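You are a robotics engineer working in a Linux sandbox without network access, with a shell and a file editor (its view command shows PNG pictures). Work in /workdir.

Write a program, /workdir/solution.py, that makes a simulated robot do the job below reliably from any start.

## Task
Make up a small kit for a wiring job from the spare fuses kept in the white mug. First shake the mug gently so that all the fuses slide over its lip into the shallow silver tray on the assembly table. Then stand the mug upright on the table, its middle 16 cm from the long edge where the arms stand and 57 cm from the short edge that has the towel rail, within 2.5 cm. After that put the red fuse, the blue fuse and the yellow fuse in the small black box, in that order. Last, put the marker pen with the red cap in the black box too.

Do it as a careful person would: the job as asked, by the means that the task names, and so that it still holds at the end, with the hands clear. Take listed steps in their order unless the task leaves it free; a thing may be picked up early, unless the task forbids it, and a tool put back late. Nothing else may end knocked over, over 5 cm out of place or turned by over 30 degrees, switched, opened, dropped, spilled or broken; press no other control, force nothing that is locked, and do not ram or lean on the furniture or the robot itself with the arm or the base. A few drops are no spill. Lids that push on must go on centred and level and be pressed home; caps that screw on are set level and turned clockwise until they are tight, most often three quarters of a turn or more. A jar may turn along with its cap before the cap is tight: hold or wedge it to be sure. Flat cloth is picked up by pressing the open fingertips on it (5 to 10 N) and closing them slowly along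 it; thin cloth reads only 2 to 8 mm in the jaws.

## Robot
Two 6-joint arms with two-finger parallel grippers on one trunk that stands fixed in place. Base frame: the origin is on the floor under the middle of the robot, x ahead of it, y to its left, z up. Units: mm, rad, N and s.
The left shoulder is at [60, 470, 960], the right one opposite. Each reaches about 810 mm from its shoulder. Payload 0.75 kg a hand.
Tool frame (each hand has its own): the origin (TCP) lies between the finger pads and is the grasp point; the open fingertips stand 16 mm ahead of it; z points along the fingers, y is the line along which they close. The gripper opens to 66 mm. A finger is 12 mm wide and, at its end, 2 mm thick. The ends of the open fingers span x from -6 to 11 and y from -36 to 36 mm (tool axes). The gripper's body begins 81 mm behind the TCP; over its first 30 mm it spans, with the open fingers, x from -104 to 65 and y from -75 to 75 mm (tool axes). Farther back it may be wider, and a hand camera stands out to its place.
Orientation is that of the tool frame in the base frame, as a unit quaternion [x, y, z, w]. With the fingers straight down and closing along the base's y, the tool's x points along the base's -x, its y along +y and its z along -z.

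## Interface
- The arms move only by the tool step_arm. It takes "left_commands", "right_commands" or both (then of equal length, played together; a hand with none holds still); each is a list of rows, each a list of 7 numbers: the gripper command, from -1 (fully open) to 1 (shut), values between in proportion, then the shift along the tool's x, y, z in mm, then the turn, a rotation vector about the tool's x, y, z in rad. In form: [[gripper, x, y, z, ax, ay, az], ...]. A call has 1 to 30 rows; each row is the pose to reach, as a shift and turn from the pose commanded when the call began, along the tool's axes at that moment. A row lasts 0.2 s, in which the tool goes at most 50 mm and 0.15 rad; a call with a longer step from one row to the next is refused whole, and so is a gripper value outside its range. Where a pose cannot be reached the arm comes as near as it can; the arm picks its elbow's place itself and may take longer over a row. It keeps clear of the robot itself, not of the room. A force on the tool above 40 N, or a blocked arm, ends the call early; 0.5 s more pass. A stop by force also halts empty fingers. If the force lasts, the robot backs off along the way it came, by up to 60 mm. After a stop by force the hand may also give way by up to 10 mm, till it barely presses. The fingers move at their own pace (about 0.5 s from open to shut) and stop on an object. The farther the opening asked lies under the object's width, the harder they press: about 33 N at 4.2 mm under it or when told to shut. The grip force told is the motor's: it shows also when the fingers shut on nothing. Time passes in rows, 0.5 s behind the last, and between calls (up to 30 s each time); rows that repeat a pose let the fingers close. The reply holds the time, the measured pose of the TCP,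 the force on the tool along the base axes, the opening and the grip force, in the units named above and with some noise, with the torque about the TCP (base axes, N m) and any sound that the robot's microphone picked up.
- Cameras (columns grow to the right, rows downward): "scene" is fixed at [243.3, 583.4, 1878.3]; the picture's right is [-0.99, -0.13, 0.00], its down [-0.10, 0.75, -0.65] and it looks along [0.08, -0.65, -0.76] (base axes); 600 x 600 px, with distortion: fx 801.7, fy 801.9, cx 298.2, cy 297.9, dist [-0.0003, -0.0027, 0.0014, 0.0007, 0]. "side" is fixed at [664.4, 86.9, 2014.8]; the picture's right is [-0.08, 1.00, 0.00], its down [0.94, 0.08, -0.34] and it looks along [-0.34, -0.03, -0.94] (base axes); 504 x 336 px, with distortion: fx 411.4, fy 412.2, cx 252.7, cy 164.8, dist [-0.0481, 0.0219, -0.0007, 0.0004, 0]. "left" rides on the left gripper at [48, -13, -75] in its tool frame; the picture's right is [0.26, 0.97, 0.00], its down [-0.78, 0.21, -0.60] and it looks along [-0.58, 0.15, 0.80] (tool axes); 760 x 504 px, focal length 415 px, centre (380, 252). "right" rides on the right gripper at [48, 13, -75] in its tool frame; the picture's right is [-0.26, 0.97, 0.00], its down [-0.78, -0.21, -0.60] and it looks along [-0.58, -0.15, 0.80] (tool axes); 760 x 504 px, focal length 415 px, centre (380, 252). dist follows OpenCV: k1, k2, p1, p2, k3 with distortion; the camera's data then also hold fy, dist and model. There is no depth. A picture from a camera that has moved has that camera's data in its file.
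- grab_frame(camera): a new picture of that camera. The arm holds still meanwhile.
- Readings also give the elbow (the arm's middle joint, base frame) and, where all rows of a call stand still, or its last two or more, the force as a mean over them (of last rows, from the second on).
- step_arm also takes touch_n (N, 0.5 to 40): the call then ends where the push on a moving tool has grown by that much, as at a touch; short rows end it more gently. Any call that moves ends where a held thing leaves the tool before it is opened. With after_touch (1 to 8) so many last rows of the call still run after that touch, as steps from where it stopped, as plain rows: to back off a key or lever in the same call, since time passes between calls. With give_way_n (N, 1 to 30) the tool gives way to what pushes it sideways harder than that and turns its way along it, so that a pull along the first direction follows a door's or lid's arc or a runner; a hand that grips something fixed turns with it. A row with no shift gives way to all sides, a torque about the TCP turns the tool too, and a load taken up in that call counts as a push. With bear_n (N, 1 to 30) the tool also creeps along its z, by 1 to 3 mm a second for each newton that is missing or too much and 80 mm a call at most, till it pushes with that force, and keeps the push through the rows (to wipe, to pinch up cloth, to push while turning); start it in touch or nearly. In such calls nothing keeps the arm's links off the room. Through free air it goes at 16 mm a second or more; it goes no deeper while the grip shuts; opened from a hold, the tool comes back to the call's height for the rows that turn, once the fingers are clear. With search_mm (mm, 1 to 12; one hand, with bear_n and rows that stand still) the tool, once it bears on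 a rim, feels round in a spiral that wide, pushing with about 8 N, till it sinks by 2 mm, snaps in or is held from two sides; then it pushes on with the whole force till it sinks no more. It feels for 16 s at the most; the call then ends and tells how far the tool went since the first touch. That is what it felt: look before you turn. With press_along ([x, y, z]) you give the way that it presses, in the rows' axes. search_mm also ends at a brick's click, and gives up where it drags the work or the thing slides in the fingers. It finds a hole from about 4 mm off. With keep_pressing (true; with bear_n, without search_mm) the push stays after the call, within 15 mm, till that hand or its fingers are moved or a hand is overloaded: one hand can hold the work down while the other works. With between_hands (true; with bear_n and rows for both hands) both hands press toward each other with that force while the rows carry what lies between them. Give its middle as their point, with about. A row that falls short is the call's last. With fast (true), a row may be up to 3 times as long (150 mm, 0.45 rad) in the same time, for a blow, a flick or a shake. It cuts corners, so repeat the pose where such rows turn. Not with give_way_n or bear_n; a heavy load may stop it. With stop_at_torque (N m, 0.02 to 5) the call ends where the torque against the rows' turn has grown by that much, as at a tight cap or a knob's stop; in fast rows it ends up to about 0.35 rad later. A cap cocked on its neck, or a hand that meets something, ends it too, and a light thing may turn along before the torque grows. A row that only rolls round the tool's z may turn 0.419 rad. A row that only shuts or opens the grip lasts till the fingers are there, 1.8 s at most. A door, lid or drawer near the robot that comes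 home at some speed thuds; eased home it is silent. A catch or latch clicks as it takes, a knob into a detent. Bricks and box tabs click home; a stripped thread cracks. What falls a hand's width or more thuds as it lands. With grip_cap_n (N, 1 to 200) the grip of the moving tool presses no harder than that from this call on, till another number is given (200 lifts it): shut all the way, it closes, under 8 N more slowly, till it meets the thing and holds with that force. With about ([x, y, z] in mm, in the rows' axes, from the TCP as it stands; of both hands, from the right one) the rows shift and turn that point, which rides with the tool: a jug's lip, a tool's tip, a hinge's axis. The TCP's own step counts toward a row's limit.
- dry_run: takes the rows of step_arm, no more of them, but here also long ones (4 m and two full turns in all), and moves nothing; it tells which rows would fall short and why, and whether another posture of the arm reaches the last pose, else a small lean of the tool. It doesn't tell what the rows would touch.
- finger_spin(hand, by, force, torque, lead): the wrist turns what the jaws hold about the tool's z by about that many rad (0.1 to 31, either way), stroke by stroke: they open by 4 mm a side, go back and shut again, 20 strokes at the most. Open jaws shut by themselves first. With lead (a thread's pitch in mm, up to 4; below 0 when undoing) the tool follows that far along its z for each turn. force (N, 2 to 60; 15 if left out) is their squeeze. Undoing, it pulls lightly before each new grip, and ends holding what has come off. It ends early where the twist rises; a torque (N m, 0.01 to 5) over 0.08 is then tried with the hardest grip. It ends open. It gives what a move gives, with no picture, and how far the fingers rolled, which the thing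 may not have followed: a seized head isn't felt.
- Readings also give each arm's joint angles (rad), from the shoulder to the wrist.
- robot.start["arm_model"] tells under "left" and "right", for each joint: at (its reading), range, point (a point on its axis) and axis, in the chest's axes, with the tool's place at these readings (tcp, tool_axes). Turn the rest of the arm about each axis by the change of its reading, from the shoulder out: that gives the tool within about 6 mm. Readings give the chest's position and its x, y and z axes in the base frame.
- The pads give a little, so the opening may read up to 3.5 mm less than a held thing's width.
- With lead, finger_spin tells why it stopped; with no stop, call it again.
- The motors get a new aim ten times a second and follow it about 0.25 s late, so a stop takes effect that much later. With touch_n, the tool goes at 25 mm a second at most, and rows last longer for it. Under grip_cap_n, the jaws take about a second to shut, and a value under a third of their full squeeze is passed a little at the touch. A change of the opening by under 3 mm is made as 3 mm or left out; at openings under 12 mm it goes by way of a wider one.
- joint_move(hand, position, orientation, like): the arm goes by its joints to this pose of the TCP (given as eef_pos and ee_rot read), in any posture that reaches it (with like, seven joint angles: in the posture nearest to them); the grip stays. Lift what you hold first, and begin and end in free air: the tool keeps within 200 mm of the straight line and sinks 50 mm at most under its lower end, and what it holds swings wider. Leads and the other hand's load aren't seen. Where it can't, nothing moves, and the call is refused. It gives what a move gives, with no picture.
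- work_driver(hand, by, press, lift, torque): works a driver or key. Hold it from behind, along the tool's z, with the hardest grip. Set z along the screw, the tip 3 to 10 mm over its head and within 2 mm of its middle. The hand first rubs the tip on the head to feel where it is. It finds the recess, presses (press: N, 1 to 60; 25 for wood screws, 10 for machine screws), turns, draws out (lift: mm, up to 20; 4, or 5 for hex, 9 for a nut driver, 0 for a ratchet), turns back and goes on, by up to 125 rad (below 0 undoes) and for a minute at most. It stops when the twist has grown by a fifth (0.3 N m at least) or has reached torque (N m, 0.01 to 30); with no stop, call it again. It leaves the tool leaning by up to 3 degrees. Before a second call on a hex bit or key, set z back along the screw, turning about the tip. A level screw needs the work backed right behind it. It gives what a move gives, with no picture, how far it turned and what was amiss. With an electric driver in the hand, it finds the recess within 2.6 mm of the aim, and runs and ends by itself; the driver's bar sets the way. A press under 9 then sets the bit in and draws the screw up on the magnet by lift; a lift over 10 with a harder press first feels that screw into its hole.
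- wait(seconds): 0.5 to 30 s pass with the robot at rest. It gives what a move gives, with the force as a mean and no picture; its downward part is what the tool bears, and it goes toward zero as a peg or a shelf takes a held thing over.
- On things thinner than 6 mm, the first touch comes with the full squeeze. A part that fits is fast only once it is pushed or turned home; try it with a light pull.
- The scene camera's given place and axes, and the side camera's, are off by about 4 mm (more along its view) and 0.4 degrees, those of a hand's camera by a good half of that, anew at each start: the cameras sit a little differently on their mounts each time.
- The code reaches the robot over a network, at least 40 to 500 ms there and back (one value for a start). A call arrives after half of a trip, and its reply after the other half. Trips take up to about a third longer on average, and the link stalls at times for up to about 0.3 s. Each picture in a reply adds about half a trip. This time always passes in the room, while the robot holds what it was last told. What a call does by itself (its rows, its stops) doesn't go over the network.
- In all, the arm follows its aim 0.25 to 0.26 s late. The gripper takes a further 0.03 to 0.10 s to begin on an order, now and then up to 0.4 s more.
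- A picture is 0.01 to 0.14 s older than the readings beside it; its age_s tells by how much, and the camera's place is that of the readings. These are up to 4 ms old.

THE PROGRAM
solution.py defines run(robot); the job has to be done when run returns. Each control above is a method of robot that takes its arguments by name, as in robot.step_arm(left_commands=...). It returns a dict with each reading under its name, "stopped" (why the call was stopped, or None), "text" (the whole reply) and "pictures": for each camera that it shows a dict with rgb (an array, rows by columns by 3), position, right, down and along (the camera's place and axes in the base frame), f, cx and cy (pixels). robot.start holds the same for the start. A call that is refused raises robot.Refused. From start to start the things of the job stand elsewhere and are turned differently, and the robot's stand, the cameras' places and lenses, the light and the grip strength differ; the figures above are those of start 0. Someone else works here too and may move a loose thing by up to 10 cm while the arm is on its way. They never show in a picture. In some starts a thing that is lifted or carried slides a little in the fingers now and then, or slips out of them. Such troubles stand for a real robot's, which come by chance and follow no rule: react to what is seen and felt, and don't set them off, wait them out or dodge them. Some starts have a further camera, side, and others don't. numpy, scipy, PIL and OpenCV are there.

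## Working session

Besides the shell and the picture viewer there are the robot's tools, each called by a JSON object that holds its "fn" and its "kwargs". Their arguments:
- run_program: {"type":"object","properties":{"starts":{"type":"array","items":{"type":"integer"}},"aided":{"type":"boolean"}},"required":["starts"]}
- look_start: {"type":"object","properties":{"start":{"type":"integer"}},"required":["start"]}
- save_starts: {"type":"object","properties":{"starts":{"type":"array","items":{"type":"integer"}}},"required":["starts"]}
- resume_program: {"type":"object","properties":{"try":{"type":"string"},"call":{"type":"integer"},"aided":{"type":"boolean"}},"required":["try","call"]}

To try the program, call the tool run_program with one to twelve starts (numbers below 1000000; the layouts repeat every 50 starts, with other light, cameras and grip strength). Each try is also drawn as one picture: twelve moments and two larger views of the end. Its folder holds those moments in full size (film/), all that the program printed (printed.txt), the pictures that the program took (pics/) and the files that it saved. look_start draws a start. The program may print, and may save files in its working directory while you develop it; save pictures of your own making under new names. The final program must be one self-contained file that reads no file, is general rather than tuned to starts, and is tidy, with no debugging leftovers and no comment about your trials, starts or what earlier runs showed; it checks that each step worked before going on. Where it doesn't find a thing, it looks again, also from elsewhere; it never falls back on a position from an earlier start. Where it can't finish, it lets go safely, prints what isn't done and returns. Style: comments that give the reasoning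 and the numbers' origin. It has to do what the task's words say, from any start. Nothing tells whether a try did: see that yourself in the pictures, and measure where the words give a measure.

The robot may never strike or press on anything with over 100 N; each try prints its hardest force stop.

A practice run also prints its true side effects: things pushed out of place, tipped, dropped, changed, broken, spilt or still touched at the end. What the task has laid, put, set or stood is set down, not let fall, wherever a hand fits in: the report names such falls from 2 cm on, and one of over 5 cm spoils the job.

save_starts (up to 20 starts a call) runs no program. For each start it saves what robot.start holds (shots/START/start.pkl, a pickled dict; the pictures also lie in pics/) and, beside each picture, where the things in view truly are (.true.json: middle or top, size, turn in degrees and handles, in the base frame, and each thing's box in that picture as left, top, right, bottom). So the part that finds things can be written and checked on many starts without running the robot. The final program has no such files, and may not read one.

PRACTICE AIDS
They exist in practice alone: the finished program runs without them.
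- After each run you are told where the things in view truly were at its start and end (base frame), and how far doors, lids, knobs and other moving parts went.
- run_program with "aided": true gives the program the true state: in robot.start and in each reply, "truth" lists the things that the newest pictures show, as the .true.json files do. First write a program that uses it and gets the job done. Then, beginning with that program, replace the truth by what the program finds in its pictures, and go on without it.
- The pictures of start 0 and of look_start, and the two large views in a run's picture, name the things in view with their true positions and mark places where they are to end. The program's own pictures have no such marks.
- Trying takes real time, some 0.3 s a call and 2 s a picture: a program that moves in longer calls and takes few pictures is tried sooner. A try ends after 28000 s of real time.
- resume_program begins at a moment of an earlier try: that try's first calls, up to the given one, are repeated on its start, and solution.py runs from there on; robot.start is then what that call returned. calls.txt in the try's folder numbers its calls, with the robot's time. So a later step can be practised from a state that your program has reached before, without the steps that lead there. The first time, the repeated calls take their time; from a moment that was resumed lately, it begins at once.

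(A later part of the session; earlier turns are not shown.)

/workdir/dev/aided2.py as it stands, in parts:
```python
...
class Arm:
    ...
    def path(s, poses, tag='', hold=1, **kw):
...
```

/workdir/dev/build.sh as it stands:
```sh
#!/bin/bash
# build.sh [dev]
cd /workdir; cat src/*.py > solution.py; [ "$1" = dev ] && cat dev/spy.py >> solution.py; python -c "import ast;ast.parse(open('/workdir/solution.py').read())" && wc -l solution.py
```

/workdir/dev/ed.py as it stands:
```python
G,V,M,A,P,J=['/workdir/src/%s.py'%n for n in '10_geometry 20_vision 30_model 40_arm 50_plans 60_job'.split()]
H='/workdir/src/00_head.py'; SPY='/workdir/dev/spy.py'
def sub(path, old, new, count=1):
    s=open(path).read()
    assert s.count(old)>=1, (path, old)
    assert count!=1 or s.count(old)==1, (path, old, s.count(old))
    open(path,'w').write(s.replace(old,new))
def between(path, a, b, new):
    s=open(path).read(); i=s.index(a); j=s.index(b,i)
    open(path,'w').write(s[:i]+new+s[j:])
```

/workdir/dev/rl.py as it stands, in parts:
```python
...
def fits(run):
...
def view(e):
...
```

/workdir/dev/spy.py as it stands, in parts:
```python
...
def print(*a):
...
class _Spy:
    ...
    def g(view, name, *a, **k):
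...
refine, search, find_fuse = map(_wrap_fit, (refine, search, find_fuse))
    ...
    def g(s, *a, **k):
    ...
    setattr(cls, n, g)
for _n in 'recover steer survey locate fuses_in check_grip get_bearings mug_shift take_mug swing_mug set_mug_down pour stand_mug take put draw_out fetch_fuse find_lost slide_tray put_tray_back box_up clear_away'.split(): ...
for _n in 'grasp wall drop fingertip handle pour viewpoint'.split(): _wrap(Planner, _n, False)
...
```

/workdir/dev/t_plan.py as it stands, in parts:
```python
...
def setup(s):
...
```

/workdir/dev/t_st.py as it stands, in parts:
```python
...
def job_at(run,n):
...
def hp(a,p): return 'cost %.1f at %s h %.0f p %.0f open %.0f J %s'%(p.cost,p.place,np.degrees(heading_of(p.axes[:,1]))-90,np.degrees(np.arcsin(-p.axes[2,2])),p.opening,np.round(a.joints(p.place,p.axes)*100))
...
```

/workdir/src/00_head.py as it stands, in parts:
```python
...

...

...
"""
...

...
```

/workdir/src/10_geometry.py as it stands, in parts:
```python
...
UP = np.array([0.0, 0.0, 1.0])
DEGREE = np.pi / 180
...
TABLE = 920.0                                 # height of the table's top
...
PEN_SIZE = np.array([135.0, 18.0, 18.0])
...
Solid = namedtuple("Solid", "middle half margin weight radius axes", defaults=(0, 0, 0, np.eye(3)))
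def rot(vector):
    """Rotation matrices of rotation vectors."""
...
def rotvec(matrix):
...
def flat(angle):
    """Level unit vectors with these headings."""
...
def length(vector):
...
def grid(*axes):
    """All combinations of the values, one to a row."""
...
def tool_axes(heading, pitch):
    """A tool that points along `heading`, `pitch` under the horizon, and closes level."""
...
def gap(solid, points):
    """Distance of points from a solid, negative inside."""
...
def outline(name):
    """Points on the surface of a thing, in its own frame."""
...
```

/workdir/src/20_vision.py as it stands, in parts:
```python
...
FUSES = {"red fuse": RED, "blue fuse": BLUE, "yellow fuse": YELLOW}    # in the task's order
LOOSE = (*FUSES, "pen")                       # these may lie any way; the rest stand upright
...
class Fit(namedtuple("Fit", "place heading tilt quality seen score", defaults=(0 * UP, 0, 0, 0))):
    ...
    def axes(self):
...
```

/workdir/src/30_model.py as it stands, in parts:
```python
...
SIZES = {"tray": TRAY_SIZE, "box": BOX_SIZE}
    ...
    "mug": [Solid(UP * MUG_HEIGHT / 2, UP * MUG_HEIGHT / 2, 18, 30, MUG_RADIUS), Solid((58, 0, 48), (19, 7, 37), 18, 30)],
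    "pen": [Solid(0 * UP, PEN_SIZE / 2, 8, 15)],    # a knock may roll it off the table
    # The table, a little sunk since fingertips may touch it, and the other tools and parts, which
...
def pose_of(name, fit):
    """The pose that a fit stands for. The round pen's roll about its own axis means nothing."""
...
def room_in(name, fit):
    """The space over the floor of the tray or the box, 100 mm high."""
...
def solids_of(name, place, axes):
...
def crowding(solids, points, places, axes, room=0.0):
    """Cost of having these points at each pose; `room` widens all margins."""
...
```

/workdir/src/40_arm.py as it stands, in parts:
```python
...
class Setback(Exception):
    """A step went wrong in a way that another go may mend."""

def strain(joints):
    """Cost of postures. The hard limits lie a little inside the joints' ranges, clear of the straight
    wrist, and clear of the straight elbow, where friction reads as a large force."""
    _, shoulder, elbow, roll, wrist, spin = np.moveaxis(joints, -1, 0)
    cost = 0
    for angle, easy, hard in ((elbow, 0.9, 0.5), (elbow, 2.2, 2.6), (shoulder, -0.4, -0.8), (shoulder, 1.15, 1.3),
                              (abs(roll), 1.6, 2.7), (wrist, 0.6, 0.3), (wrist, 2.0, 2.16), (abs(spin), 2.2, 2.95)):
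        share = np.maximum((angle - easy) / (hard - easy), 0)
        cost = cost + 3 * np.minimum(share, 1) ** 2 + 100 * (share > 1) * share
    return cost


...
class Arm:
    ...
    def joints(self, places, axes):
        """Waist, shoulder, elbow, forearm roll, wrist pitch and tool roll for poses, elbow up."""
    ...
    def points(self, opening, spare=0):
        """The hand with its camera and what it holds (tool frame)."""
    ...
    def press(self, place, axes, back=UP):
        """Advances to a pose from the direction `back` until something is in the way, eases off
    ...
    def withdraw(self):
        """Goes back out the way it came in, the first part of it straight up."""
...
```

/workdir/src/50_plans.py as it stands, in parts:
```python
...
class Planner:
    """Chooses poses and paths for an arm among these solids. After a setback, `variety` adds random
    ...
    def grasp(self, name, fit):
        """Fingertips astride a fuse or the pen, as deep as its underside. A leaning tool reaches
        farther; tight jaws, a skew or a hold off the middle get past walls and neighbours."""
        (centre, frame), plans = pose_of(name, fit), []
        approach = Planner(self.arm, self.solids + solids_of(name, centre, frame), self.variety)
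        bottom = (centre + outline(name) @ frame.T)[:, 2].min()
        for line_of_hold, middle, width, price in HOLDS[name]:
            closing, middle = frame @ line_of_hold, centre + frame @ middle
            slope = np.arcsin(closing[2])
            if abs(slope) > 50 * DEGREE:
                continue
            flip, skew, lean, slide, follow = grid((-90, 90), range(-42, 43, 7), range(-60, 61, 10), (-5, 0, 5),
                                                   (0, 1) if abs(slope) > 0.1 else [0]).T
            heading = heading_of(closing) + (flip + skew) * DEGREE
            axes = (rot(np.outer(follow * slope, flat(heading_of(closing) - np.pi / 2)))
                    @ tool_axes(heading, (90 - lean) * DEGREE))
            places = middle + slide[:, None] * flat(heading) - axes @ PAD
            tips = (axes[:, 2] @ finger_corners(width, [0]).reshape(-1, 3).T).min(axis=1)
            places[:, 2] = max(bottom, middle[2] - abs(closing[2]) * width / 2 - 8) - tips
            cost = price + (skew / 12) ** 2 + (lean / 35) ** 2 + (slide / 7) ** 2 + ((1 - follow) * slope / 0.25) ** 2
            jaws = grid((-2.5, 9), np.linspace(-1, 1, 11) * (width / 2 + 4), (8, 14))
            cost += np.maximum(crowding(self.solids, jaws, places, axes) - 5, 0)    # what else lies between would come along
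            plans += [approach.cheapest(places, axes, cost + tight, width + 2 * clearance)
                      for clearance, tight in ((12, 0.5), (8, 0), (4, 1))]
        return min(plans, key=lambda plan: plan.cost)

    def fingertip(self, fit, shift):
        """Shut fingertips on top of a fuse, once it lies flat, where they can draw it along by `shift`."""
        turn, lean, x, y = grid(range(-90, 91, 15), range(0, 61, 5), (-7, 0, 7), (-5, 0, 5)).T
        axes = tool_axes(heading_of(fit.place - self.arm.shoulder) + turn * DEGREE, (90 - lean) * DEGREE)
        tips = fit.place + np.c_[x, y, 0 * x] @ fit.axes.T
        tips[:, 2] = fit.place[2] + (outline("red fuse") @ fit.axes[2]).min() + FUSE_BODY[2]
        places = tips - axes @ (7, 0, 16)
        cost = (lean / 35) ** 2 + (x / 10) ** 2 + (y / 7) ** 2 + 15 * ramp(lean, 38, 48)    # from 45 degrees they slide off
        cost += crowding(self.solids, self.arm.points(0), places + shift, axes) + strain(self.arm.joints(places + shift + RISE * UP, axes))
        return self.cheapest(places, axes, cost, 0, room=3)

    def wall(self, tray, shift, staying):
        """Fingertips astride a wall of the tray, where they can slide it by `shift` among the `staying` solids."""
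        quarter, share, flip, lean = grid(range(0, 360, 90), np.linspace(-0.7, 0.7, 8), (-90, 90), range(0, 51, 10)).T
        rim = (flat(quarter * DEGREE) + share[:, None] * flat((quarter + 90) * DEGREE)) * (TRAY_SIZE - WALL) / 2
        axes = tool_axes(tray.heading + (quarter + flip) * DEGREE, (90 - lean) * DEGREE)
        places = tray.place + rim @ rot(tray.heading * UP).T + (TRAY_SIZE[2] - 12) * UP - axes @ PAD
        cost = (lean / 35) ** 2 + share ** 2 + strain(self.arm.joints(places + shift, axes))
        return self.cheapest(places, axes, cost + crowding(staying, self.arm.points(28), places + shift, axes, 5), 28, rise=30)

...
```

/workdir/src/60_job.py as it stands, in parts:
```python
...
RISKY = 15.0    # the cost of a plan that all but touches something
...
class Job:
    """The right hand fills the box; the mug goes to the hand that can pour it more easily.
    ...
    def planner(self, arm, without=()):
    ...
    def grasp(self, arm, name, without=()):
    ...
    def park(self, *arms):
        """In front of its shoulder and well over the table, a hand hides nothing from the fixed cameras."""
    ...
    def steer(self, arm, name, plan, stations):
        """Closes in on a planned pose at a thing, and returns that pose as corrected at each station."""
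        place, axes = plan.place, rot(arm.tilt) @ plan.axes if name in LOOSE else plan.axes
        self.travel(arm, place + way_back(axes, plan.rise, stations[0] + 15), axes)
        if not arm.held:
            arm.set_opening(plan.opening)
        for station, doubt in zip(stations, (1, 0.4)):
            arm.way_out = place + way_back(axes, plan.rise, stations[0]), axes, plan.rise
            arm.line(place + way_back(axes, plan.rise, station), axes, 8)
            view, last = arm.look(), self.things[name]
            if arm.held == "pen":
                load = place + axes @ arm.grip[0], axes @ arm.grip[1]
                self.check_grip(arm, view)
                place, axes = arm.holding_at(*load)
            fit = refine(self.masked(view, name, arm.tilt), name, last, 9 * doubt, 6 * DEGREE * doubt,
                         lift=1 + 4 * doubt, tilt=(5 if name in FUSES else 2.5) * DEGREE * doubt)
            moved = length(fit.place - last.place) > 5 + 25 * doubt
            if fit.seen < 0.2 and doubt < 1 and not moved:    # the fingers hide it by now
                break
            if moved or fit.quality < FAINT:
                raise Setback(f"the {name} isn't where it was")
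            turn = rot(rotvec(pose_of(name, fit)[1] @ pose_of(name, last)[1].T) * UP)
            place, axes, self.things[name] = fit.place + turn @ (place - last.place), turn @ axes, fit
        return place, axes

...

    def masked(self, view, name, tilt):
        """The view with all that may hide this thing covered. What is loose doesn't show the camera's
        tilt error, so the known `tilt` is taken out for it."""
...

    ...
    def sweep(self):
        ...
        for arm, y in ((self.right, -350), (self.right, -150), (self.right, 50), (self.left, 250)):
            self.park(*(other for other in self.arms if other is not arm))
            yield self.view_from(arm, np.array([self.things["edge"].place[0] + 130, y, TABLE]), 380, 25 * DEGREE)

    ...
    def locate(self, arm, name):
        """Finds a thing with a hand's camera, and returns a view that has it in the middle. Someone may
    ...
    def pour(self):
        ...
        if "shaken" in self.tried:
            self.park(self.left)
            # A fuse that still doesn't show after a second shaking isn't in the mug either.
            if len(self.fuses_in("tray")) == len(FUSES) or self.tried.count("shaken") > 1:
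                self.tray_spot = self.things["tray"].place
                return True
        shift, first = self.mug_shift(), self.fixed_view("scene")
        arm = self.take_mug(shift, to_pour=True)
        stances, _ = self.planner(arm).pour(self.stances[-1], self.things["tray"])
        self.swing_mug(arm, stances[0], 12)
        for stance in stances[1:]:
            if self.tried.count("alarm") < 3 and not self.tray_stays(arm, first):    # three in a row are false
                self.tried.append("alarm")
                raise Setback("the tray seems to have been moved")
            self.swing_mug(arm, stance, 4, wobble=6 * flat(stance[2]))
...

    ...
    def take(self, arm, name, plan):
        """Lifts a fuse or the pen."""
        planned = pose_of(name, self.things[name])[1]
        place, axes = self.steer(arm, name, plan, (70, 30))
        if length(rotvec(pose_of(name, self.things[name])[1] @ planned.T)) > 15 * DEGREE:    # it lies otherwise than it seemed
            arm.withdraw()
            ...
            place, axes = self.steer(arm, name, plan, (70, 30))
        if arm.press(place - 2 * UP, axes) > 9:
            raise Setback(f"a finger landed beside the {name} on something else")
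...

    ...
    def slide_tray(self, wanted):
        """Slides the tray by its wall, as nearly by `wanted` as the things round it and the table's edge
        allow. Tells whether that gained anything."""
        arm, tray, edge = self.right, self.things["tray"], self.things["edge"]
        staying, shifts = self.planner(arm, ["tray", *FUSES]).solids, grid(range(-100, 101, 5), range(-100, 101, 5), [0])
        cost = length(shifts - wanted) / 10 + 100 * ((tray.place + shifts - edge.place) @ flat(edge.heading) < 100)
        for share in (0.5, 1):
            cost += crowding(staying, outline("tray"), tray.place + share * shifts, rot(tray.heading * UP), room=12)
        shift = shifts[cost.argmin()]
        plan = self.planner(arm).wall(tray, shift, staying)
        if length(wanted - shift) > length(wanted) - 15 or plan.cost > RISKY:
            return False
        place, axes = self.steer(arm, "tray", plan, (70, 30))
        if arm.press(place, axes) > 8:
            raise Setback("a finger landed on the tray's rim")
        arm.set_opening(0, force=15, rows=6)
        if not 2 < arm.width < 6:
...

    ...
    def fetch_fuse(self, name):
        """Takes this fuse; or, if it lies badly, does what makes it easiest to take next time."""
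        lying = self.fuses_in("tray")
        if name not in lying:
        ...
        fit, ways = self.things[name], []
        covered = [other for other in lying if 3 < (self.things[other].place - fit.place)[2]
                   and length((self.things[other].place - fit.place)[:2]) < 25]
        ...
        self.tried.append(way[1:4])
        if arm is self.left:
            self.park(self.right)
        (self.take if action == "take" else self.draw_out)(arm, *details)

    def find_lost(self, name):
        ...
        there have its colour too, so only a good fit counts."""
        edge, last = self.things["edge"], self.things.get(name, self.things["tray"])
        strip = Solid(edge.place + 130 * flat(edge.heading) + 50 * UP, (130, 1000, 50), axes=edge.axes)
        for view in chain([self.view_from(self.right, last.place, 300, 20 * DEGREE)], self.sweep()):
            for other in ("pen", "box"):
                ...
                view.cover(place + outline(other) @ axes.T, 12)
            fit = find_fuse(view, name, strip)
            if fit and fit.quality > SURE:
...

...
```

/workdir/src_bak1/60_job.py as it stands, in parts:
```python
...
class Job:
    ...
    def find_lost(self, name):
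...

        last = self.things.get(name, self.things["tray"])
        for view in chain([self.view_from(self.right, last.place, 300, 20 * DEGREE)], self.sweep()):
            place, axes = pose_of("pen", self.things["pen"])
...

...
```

```bash
cd /workdir; cat > /tmp/e4.py <<'E'
import sys; sys.path.insert(0,'/workdir/dev')
from ed import *
sub(P,'''    def wall(self, tray, shift, staying):
        """Fingertips astride a wall of the tray, where they can slide it by `shift` among the `staying` solids."""''','''    def wall(self, tray, shift):
        """Fingertips astride a wall of the tray, where they can slide it by `shift`."""''')
sub(P,"cost + crowding(staying, self.arm.points(28), places + shift, axes, 5), 28, rise=30)","cost, 22, rise=30)")
sub(P,"range(-60, 61, 10), (-5, 0, 5),","range(-50, 51, 10), (-5, 0, 5),")
sub(P,'''        approach = Planner(self.arm, self.solids + solids_of(name, centre, frame), self.variety)
''','''        itself = [solid._replace(margin=3, weight=5) for solid in solids_of(name, centre, frame)]
        approach = Planner(self.arm, self.solids + itself, self.variety)
''')
sub(P,"range(0, 61, 5), (-7, 0, 7), (-5, 0, 5)).T","range(0, 46, 5), (-7, 0, 7), (-5, 0, 5)).T")
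sub(M,"[Solid(0 * UP, PEN_SIZE / 2, 8, 15)]","[Solid(0 * UP, PEN_SIZE / 2, 16, 20)]")
between(J,'''        arm, tray, edge = self.right, self.things["tray"], self.things["edge"]''','''        place, axes = self.steer(arm, "tray", plan, (70, 30))''','''        arm, tray, edge = self.right, self.things["tray"], self.things["edge"]
        self.locate(arm, "pen")
        plan, staying = self.planner(arm).wall(tray, wanted), self.planner(arm, ["tray", *FUSES]).solids
        shifts = grid(range(-100, 101, 5), range(-100, 101, 5), [0])
        cost = length(shifts - wanted) / 10 + strain(arm.joints(plan.place + shifts, plan.axes))
        cost += 100 * ((tray.place + shifts - edge.place) @ flat(edge.heading) < 100)    # half its diagonal
        for way in (shifts / 2, shifts):
            cost += crowding(staying, outline("tray"), tray.place + way, rot(tray.heading * UP), room=8)
            cost += crowding(staying, arm.points(plan.opening), plan.place + way, plan.axes, room=3)
        shift = shifts[cost.argmin()]
        if length(wanted - shift) > length(wanted) - 15 or plan.cost > RISKY:
            return False
''')
E
python /tmp/e4.py; dev/build.sh dev; cd dev; cat > t_slide.py <<'E'
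from t_plan import *
from t_st import hp
import inspect
class Done(Exception): pass
for s in range(50):
    L,Rr,th=setup(s); j=Job(L.robot); j.things=th
    for a in j.arms: a.place,a.axes=np.r_[300,a.shoulder[1],TABLE+240],tool_axes(0,np.pi/2); a.at=a.joints(a.place,a.axes)
    n=(j.right.shoulder-th['tray'].place)*(1,1,0); d=length(n)
    if d<610: continue
    got={}
    def steer(arm,name,plan,st): got.update(inspect.currentframe().f_back.f_locals); raise Done
    j.steer=steer; j.locate=lambda *a:None
    try: print(s,d,j.slide_tray(100*n/d)); continue
    except Done: pass
    print(s,'%.0f -> %.0f'%(d,length(n-got['shift'])),got['shift'],hp(j.right,got['plan']),flush=True)
    th['tray']=th['tray']._replace(place=th['tray'].place+got['shift']); w=-got['shift']
    try: print('   back',j.slide_tray(w))
    except Done: print('   back',got['shift']-w,'%.1f'%got['plan'].cost)
E
export OMP_NUM_THREADS=1 OPENBLAS_NUM_THREADS=1; python t_slide.py
```

```text
1583 solution.py
8 611 -> 534 [-60. -50.   0.] cost 0.4 at [372.2   5.6 950.4] h 73 p 70 open 22 J [ 95.  74.  98.  12. 108. -36.]
   back [0. 0. 0.] 0.4
11 654 -> 631 [-20. -15.   0.] cost 0.9 at [378.6  47.  950. ] h 82 p 60 open 22 J [ 94.  81.  92.  29.  96. -60.]
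   back [0. 0. 0.] 0.8
14 618 -> 543 [-25. -75.   0.] cost 0.8 at [433.  -43.1 950. ] h 18 p 60 open 22 J [ 96.  68. 114. -39.  93.  82.]
   back [0. 0. 0.] 0.4
15 610 -> 548 [-25. -60.   0.] cost 0.4 at [365.5   1.7 950.4] h 87 p 70 open 22 J [ 93.  75.  98.  21. 113. -65.]
   back [0. 0. 0.] 0.4
17 675 -> 652 [  0. -35.   0.] cost 1.3 at [477.4 -36.9 950. ] h 85 p 60 open 22 J [ 68.  85.  85.  41. 110. -93.]
   back [0. 0. 0.] 1.1
23 619 -> 516 [-50. -95.   0.] cost 0.6 at [419.4 -16.4 950.4] h 49 p 70 open 22 J [ 91.  77.  94.  -2. 108.   6.]
   back [ 5. -5.  0.] 0.6
27 667 -> 605 [-50. -40.   0.] cost 1.0 at [406.6  27.6 950. ] h 79 p 60 open 22 J [ 88.  81.  93.  29.  96. -61.]
   back [0. 0. 0.] 1.0
28 638 -> 578 [-25. -60.   0.] cost 0.8 at [523.  -92.1 950. ] h 18 p 60 open 22 J [ 76.  76. 100. -27.  91.  56.]
   back [0. 0. 0.] 0.6
30 623 -> 574 [-25. -45.   0.] cost 0.5 at [416.4 -33.8 950.4] h 84 p 70 open 22 J [ 81.  76.  96.  23. 115. -72.]
   back [0. 0. 0.] 0.4
34 707 -> 682 [-10. -25.   0.] cost 1.8 at [565.3 -59.1 949.2] h 14 p 50 open 22 J [ 78.  91.  81. -46.  85.  74.]
   back [0. 0. 0.] 1.6
38 670 -> 611 [-60. -25.   0.] cost 1.2 at [506.5 -75.8 950. ] h 1 p 60 open 22 J [ 85.  83.  88. -43. 110.  96.]
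   back [0. 0. 0.] 1.0
40 672 -> 591 [-55. -60.   0.] cost 1.2 at [418.6  20.5 950. ] h 87 p 60 open 22 J [ 84.  85.  86.  37. 105. -81.]
   back [0. 0. 0.] 1.0
41 621 -> 552 [-25. -75.   0.] cost 0.5 at [ 479.9 -109.2  950.4] h -3 p 70 open 22 J [ 80.  75.  97. -28. 120.  93.]
   back [0. 0. 0.] 0.4
```

```bash
cd /workdir/dev; grep -n "find_fuse" ../runs/026_start22/log.txt | sed -n 1,12p | cut -c1-150 | grep -v None; cat > /tmp/t.py <<'E'
import sys,time; sys.path.insert(0,'/workdir/dev')
from t_st import *
for run,n,name in (('026_start24',63,'yellow fuse'),('026_start24',61,'yellow fuse'),('026_start40',77,'yellow fuse'),('026_start40',68,'yellow fuse'),('026_start22',27,'red fuse')):
    j=job_at(run,n); a=j.right; t=time.time(); p=j.grasp(a,name); print(run,n,hp(a,p),'%.1fs'%(time.time()-t),[k for k in j.things if 'fuse' in k])
E
python /tmp/t.py
```

```text
131: 131.4       #20 find_fuse red fuse [453.3 -50.6 937.3] h 209 tilt [-5.6 18.2] q 0.92 seen 0.84 ERR [-3.9  0.1  3.9] yaw -1.3 ttilt 163 3.0s
132: 131.4       #21 find_fuse blue fuse [434.5 -59.2 927.3] h 193 tilt [-2.1  0.4] q 0.83 seen 0.84 ERR [-2.1  2.  -0.5] yaw -2.0 ttilt 180 2.8s
133: 131.4       #22 find_fuse yellow fuse [403.3 -38.7 930. ] h 290 tilt [ 2. -1.] q 0.94 seen 0.84 ERR [-3.   1.3  2.2] yaw -1.3 ttilt 180 2.7s
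165: 154.3        #27 find_fuse red fuse [453.7 -51.2 937.9] h 209 tilt [-6.4 17.9] q 0.90 seen 0.84 ERR [-3.5 -0.5  4.6] yaw -1.0 ttilt 163 2.7s
166: 154.3        #28 find_fuse blue fuse [435.2 -59.7 927.6] h 194 tilt [-0.3  2.2] q 0.82 seen 0.84 ERR [-1.4  1.5 -0.4] yaw -0.9 ttilt 180 2.5s
167: 154.3        #29 find_fuse yellow fuse [404.7 -38.7 928.7] h 290 tilt [1.3 0.2] q 0.93 seen 0.84 ERR [-1.7  1.4  0.7] yaw -1.4 ttilt 180 2.4s
233: 240.1       #35 find_fuse red fuse [ 365.9 -203.5  933.2] h 178 tilt [ 1.5 -1.2] q 0.93 seen 0.84 ERR [1.7 0.5 5.1] yaw -0.3 ttilt 180 2.6s
234: 240.1       #36 find_fuse blue fuse [ 336.4 -201.8  932.6] h 177 tilt [ 0.3 -1. ] q 0.94 seen 0.84 ERR [3.  1.2 4.5] yaw -1.1 ttilt 180 2.5s
026_start24 63 cost 5.6 at [375.2 -96.  944.6] h -172 p 90 open 48 J [  87.   69.  106.    0.  140. -240.] 1.4s ['red fuse', 'blue fuse', 'yellow fuse']
026_start24 61 cost 2.4 at [379.7 -96.  945.8] h -167 p 80 open 48 J [  80.   64.  114.   16.  129. -261.] 2.6s ['red fuse', 'blue fuse', 'yellow fuse']
026_start40 77 cost 21.5 at [386.5  37.4 954.8] h -177 p 60 open 37 J [ 115.   96.   64.  -48.  132. -198.] 1.2s ['red fuse', 'blue fuse', 'yellow fuse']
026_start40 68 cost 15.2 at [383.2  37.  951.5] h -182 p 50 open 45 J [ 121.   95.   73.  -69.  127. -176.] 1.3s ['red fuse', 'blue fuse', 'yellow fuse']
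026_start22 27 cost 2.5 at [453.7 -58.  947.2] h 28 p 60 open 40 J [ 87.  66. 119. -25.  82.  50.] 1.2s ['red fuse', 'blue fuse', 'yellow fuse']
```

```bash
cd /workdir/dev; cat rl.py; cat > t_near.py <<'E'
from rl import *
import glob
out=[]
for d in sorted(glob.glob('/workdir/runs/019*')+glob.glob('/workdir/runs/026*')):
    run=d.split('/')[-1]
    if run in('026_start84','019_start34'): continue
    for e in fits(run):
        if e['f']=='refine' and e['name'] in FUSES and e['args'][1]==9:
            f=e['fit']; out.append(f.quality)
            if f.quality<0.86:
                v=view(e); tr=e['things']['tray']; g=find_fuse(v,e['name'],room_in('tray',tr))
                o=min(e['T']['fuses'],key=lambda o:length(o['centre']-f.place))
                tl=lambda f:np.degrees(np.arccos(abs(f.axes[2,2])))
                print(run,e['n'],'true tilt',min(o['tilt'],180-o['tilt']),'| refine q %.2f s %.2f seen %.2f tilt %.0f'%(f.quality,f.score,f.seen,tl(f)),'| find',g and 'q %.2f s %.2f tilt %.0f d %s turn %.0f'%(g.quality,g.score,tl(g),g.place-f.place,np.degrees(length(rotvec(g.axes@f.axes.T)))),flush=True)
print(np.round(np.sort(out),2).tolist())
E
export OMP_NUM_THREADS=1 OPENBLAS_NUM_THREADS=1; python t_near.py
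```

```text
from lib import *
def fits(run):
    png=None
    try: L=pickle.load(open(f'/workdir/runs/{run}/fits.pkl','rb'))
    except Exception: L=[]
    for e in L:
        if e['png'] is not None: png=e['png']
        e['png']=png; e['things']={n:Fit(*x) for n,x in e['things'].items()}; e['fit']=Fit(*e['fit']); e['run']=run
        yield e
def view(e):
    rgb=cv2.imdecode(e['png'],1)
    v=View(dict(rgb=rgb,position=e['eye'],right=e['axes'][0],down=e['axes'][1],along=e['axes'][2],f=e['focal'][0],fy=e['focal'][1],cx=e['middle'][0],cy=e['middle'][1]))
    v.open=np.unpackbits(e['open'])[:v.open.size].reshape(v.open.shape).copy(); v.pivot,v.on_hand=e['pivot'],e['on_hand']; v.gaps=v.edge_gaps()
    return v
019_start11 43 true tilt 0 | refine q 0.79 s 0.71 seen 0.84 tilt 2 | find q 0.87 s 0.78 tilt 3 d [-0.1  1.2 -0.4] turn 1
019_start13 55 true tilt 90 | refine q 0.81 s 0.69 seen 0.84 tilt 88 | find q 0.95 s 0.73 tilt 68 d [2.  2.3 5.3] turn 38
019_start14 48 true tilt 0 | refine q 0.84 s 0.76 seen 0.84 tilt 2 | find q 0.84 s 0.77 tilt 2 d [-0. -0.  0.] turn 0
019_start19 30 true tilt 90 | refine q 0.69 s 0.58 seen 0.84 tilt 89 | find q 0.89 s 0.67 tilt 80 d [-8.  -4.  -9.3] turn 162
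019_start19 32 true tilt 90 | refine q 0.83 s 0.67 seen 0.80 tilt 84 | find q 0.87 s 0.76 tilt 88 d [  7.3   2.4 -10.3] turn 66
019_start38 48 true tilt 0 | refine q 0.86 s 0.78 seen 0.84 tilt 1 | find q 0.86 s 0.78 tilt 1 d [-0.3 -0.2  0.2] turn 0
026_start15 30 true tilt 0 | refine q 0.79 s 0.62 seen 0.51 tilt 69 | find q 0.72 s 0.63 tilt 83 d [-7.2  0.9 10. ] turn 95
026_start18 41 true tilt 90 | refine q 0.82 s 0.69 seen 0.84 tilt 88 | find q 0.81 s 0.73 tilt 89 d [-0.1  4.8 -3.4] turn 179
026_start22 44 true tilt 0 | refine q 0.60 s 0.56 seen 0.84 tilt 88 | find None
026_start27 53 true tilt 0 | refine q 0.82 s 0.73 seen 0.70 tilt 0 | find q 0.82 s 0.73 tilt 0 d [ 0.  0. -0.] turn 0
026_start27 60 true tilt 0 | refine q 0.84 s 0.77 seen 0.84 tilt 1 | find q 0.84 s 0.77 tilt 1 d [-0. -0.  0.] turn 0
026_start40 69 true tilt 60 | refine q 0.79 s 0.66 seen 0.84 tilt 89 | find q 0.85 s 0.72 tilt 57 d [ 1.4  8.1 -7.7] turn 34
026_start40 78 true tilt 60 | refine q 0.72 s 0.64 seen 0.84 tilt 88 | find q 0.83 s 0.71 tilt 60 d [ 3.6 -3.7 -2.5] turn 33
[0.6, 0.69, 0.72, 0.79, 0.79, 0.79, 0.81, 0.82, 0.82, 0.83, 0.84, 0.84, 0.86, 0.86, 0.86, 0.87, 0.88, 0.88, 0.88, 0.89, 0.89, 0.9, 0.9, 0.9, 0.9, 0.9, 0.9, 0.91, 0.91, 0.91, 0.91, 0.91, 0.91, 0.92, 0.92, 0.92, 0.92, 0.93, 0.93, 0.93, 0.93, 0.93, 0.93, 0.93, 0.93, 0.93, 0.94, 0.94, 0.94, 0.94, 0.94, 0.94, 0.94, 0.94, 0.94, 0.94, 0.94, 0.94, 0.94, 0.94, 0.95, 0.95, 0.95, 0.95, 0.95, 0.95, 0.95, 0.95, 0.95, 0.95, 0.96, 0.96, 0.96, 0.96, 0.96, 0.96, 0.96, 0.96, 0.97, 0.97, 0.97, 0.97, 0.97, 0.97, 0.97, 0.97]
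```

```bash
cd /workdir; cat > /tmp/e5.py <<'E'
import sys; sys.path.insert(0,'/workdir/dev')
from ed import *
sub(A,'''def strain(joints):''','''class Surprise(Setback):
    """From near, a thing turned out to lie otherwise than was planned for."""


def strain(joints):''')
sub(J,'''            moved = length(fit.place - last.place) > 5 + 25 * doubt
''','''            if name in FUSES and doubt == 1 and fit.quality < 0.85:    # from so near, the true pose fits to 0.9
                fit = max(fit, find_fuse(view, name, self.room_at(last.place)) or fit, key=lambda fit: fit.score)
            moved = length(fit.place - last.place) > 5 + 25 * doubt
''')
sub(J,'''            turn = rot(rotvec(pose_of(name, fit)[1] @ pose_of(name, last)[1].T) * UP)
            place, axes, self.things[name] = fit.place + turn @ (place - last.place), turn @ axes, fit
''','''            self.things[name], turn = fit, rotvec(pose_of(name, fit)[1] @ pose_of(name, last)[1].T)
            if name in LOOSE and length(turn) > 18 * DEGREE:
                raise Surprise(f"the {name} lies otherwise than it seemed")
            place, axes = fit.place + rot(turn * UP) @ (place - last.place), rot(turn * UP) @ axes
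''')
sub(J,'''    def masked(self, view, name, tilt):''','''    def room_at(self, place):
        """The space that a fuse here lies in: the tray, the box or the table's near strip."""
        edge = self.things["edge"]
        rooms = [room_in(name, self.things[name]) for name in SIZES]
        strip = Solid(edge.place + 130 * flat(edge.heading) + 50 * UP, (130, 1000, 50), axes=edge.axes)
        return next((room for room in rooms if gap(room, place) < 3), strip)

    def masked(self, view, name, tilt):''')
between(J,'''        planned = pose_of(name, self.things[name])[1]''','''        if arm.press(place - 2 * UP, axes) > 9:''','''        place, axes = self.steer(arm, name, plan, (70, 30))
''')
between(J,'''        self.park(self.left)
        fit, ways = self.things[name], []''','''        covered = [other''','''        self.park(self.left)
        for _ in range(3):
            try:
                return self.get_at(name, lying)
            except Surprise:
                for arm in self.arms:
                    arm.withdraw()
        raise Setback(f"can't make out how the {name} lies")

    def get_at(self, name, lying):
        """Takes this fuse; or, if it lies badly, does what makes it easiest to take next time."""
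        fit, ways = self.things[name], []
''')
sub(J,'''        """Takes this fuse; or, if it lies badly, does what makes it easiest to take next time."""
        lying = self''','''        """Looks for this fuse and goes at it, anew if a nearer look shows that it lies otherwise."""
        lying = self''')
sub(J,'''        if arm is self.left:
            self.park(self.right)
        (self.take''','''        self.park(*(other for other in self.arms if other is not arm))
        (self.take''')
sub(J,'''        edge, last = self.things["edge"], self.things.get(name, self.things["tray"])
        strip = Solid(edge.place + 130 * flat(edge.heading) + 50 * UP, (130, 1000, 50), axes=edge.axes)
''','''        last = self.things.get(name, self.things["tray"])
''')
sub(J,"fit = find_fuse(view, name, strip)",'fit = find_fuse(view, name, self.room_at(self.things["edge"].place))')
sub(SPY,"draw_out fetch_fuse","draw_out fetch_fuse get_at")
E
python /tmp/e5.py; dev/build.sh dev; grep -n "def get_at" -A36 src/60_job.py | head -50
```

```text
1599 solution.py
453:    def get_at(self, name, lying):
454-        """Takes this fuse; or, if it lies badly, does what makes it easiest to take next time."""
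455-        fit, ways = self.things[name], []
456-        covered = [other for other in lying if 3 < (self.things[other].place - fit.place)[2]
457-                   and length((self.things[other].place - fit.place)[:2]) < 25]
458-        nearer = (self.right.shoulder - fit.place) * (1, 1, 0)
459-        for arm, detour in ((self.right, 0), (self.left, 6)):
460-            plan = self.grasp(arm, name)
461-            ways.append((plan.cost + detour + 10 * len(covered), "take", arm, name, plan))
462-            if name not in lying or (ways[0][0] < 6 and not self.tried):
463-                continue
464-            # Beyond 660 mm the hand has to lean so far that the walls are in its way.
465-            if arm is self.right and length(nearer) > 660 and self.slide_tray(100 * nearer / length(nearer)):
466-                return
467-            for other in set(lying) - {name}:
468-                if length(self.things[other].place - fit.place) < 60:
469-                    plan = self.grasp(arm, other)
470-                    ways.append((plan.cost + self.grasp(self.right, name, [other]).cost + detour + 4, "take", arm, other, plan))
471-            shift = 30 * flat(heading_of(self.things["tray"].place - fit.place))
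472-            plan = self.planner(arm, [name]).fingertip(fit, shift)
473-            ways.append((plan.cost + detour + 9, "draw", arm, name, plan, shift))
474-        ways = [way for way in ways if way[4].cost < 2 * RISKY]
475-        if not ways:
476-            raise Setback(f"there is no safe way to get at the {name}")
477-        _, action, arm, *details = way = min(ways, key=lambda way: way[0] + 4 * self.tried.count(way[1:4]))
478-        self.tried.append(way[1:4])
479-        self.park(*(other for other in self.arms if other is not arm))
480-        (self.take if action == "take" else self.draw_out)(arm, *details)
481-
482-    def find_lost(self, name):
483-        """Looks for a fuse on the table: first where it was last known, then all along. Other things
484-        there have its colour too, so only a good fit counts."""
485-        last = self.things.get(name, self.things["tray"])
486-        for view in chain([self.view_from(self.right, last.place, 300, 20 * DEGREE)], self.sweep()):
487-            for other in ("pen", "box"):
488-                place, axes = pose_of(other, self.things[other])
489-                view.cover(place + outline(other) @ axes.T, 12)
```

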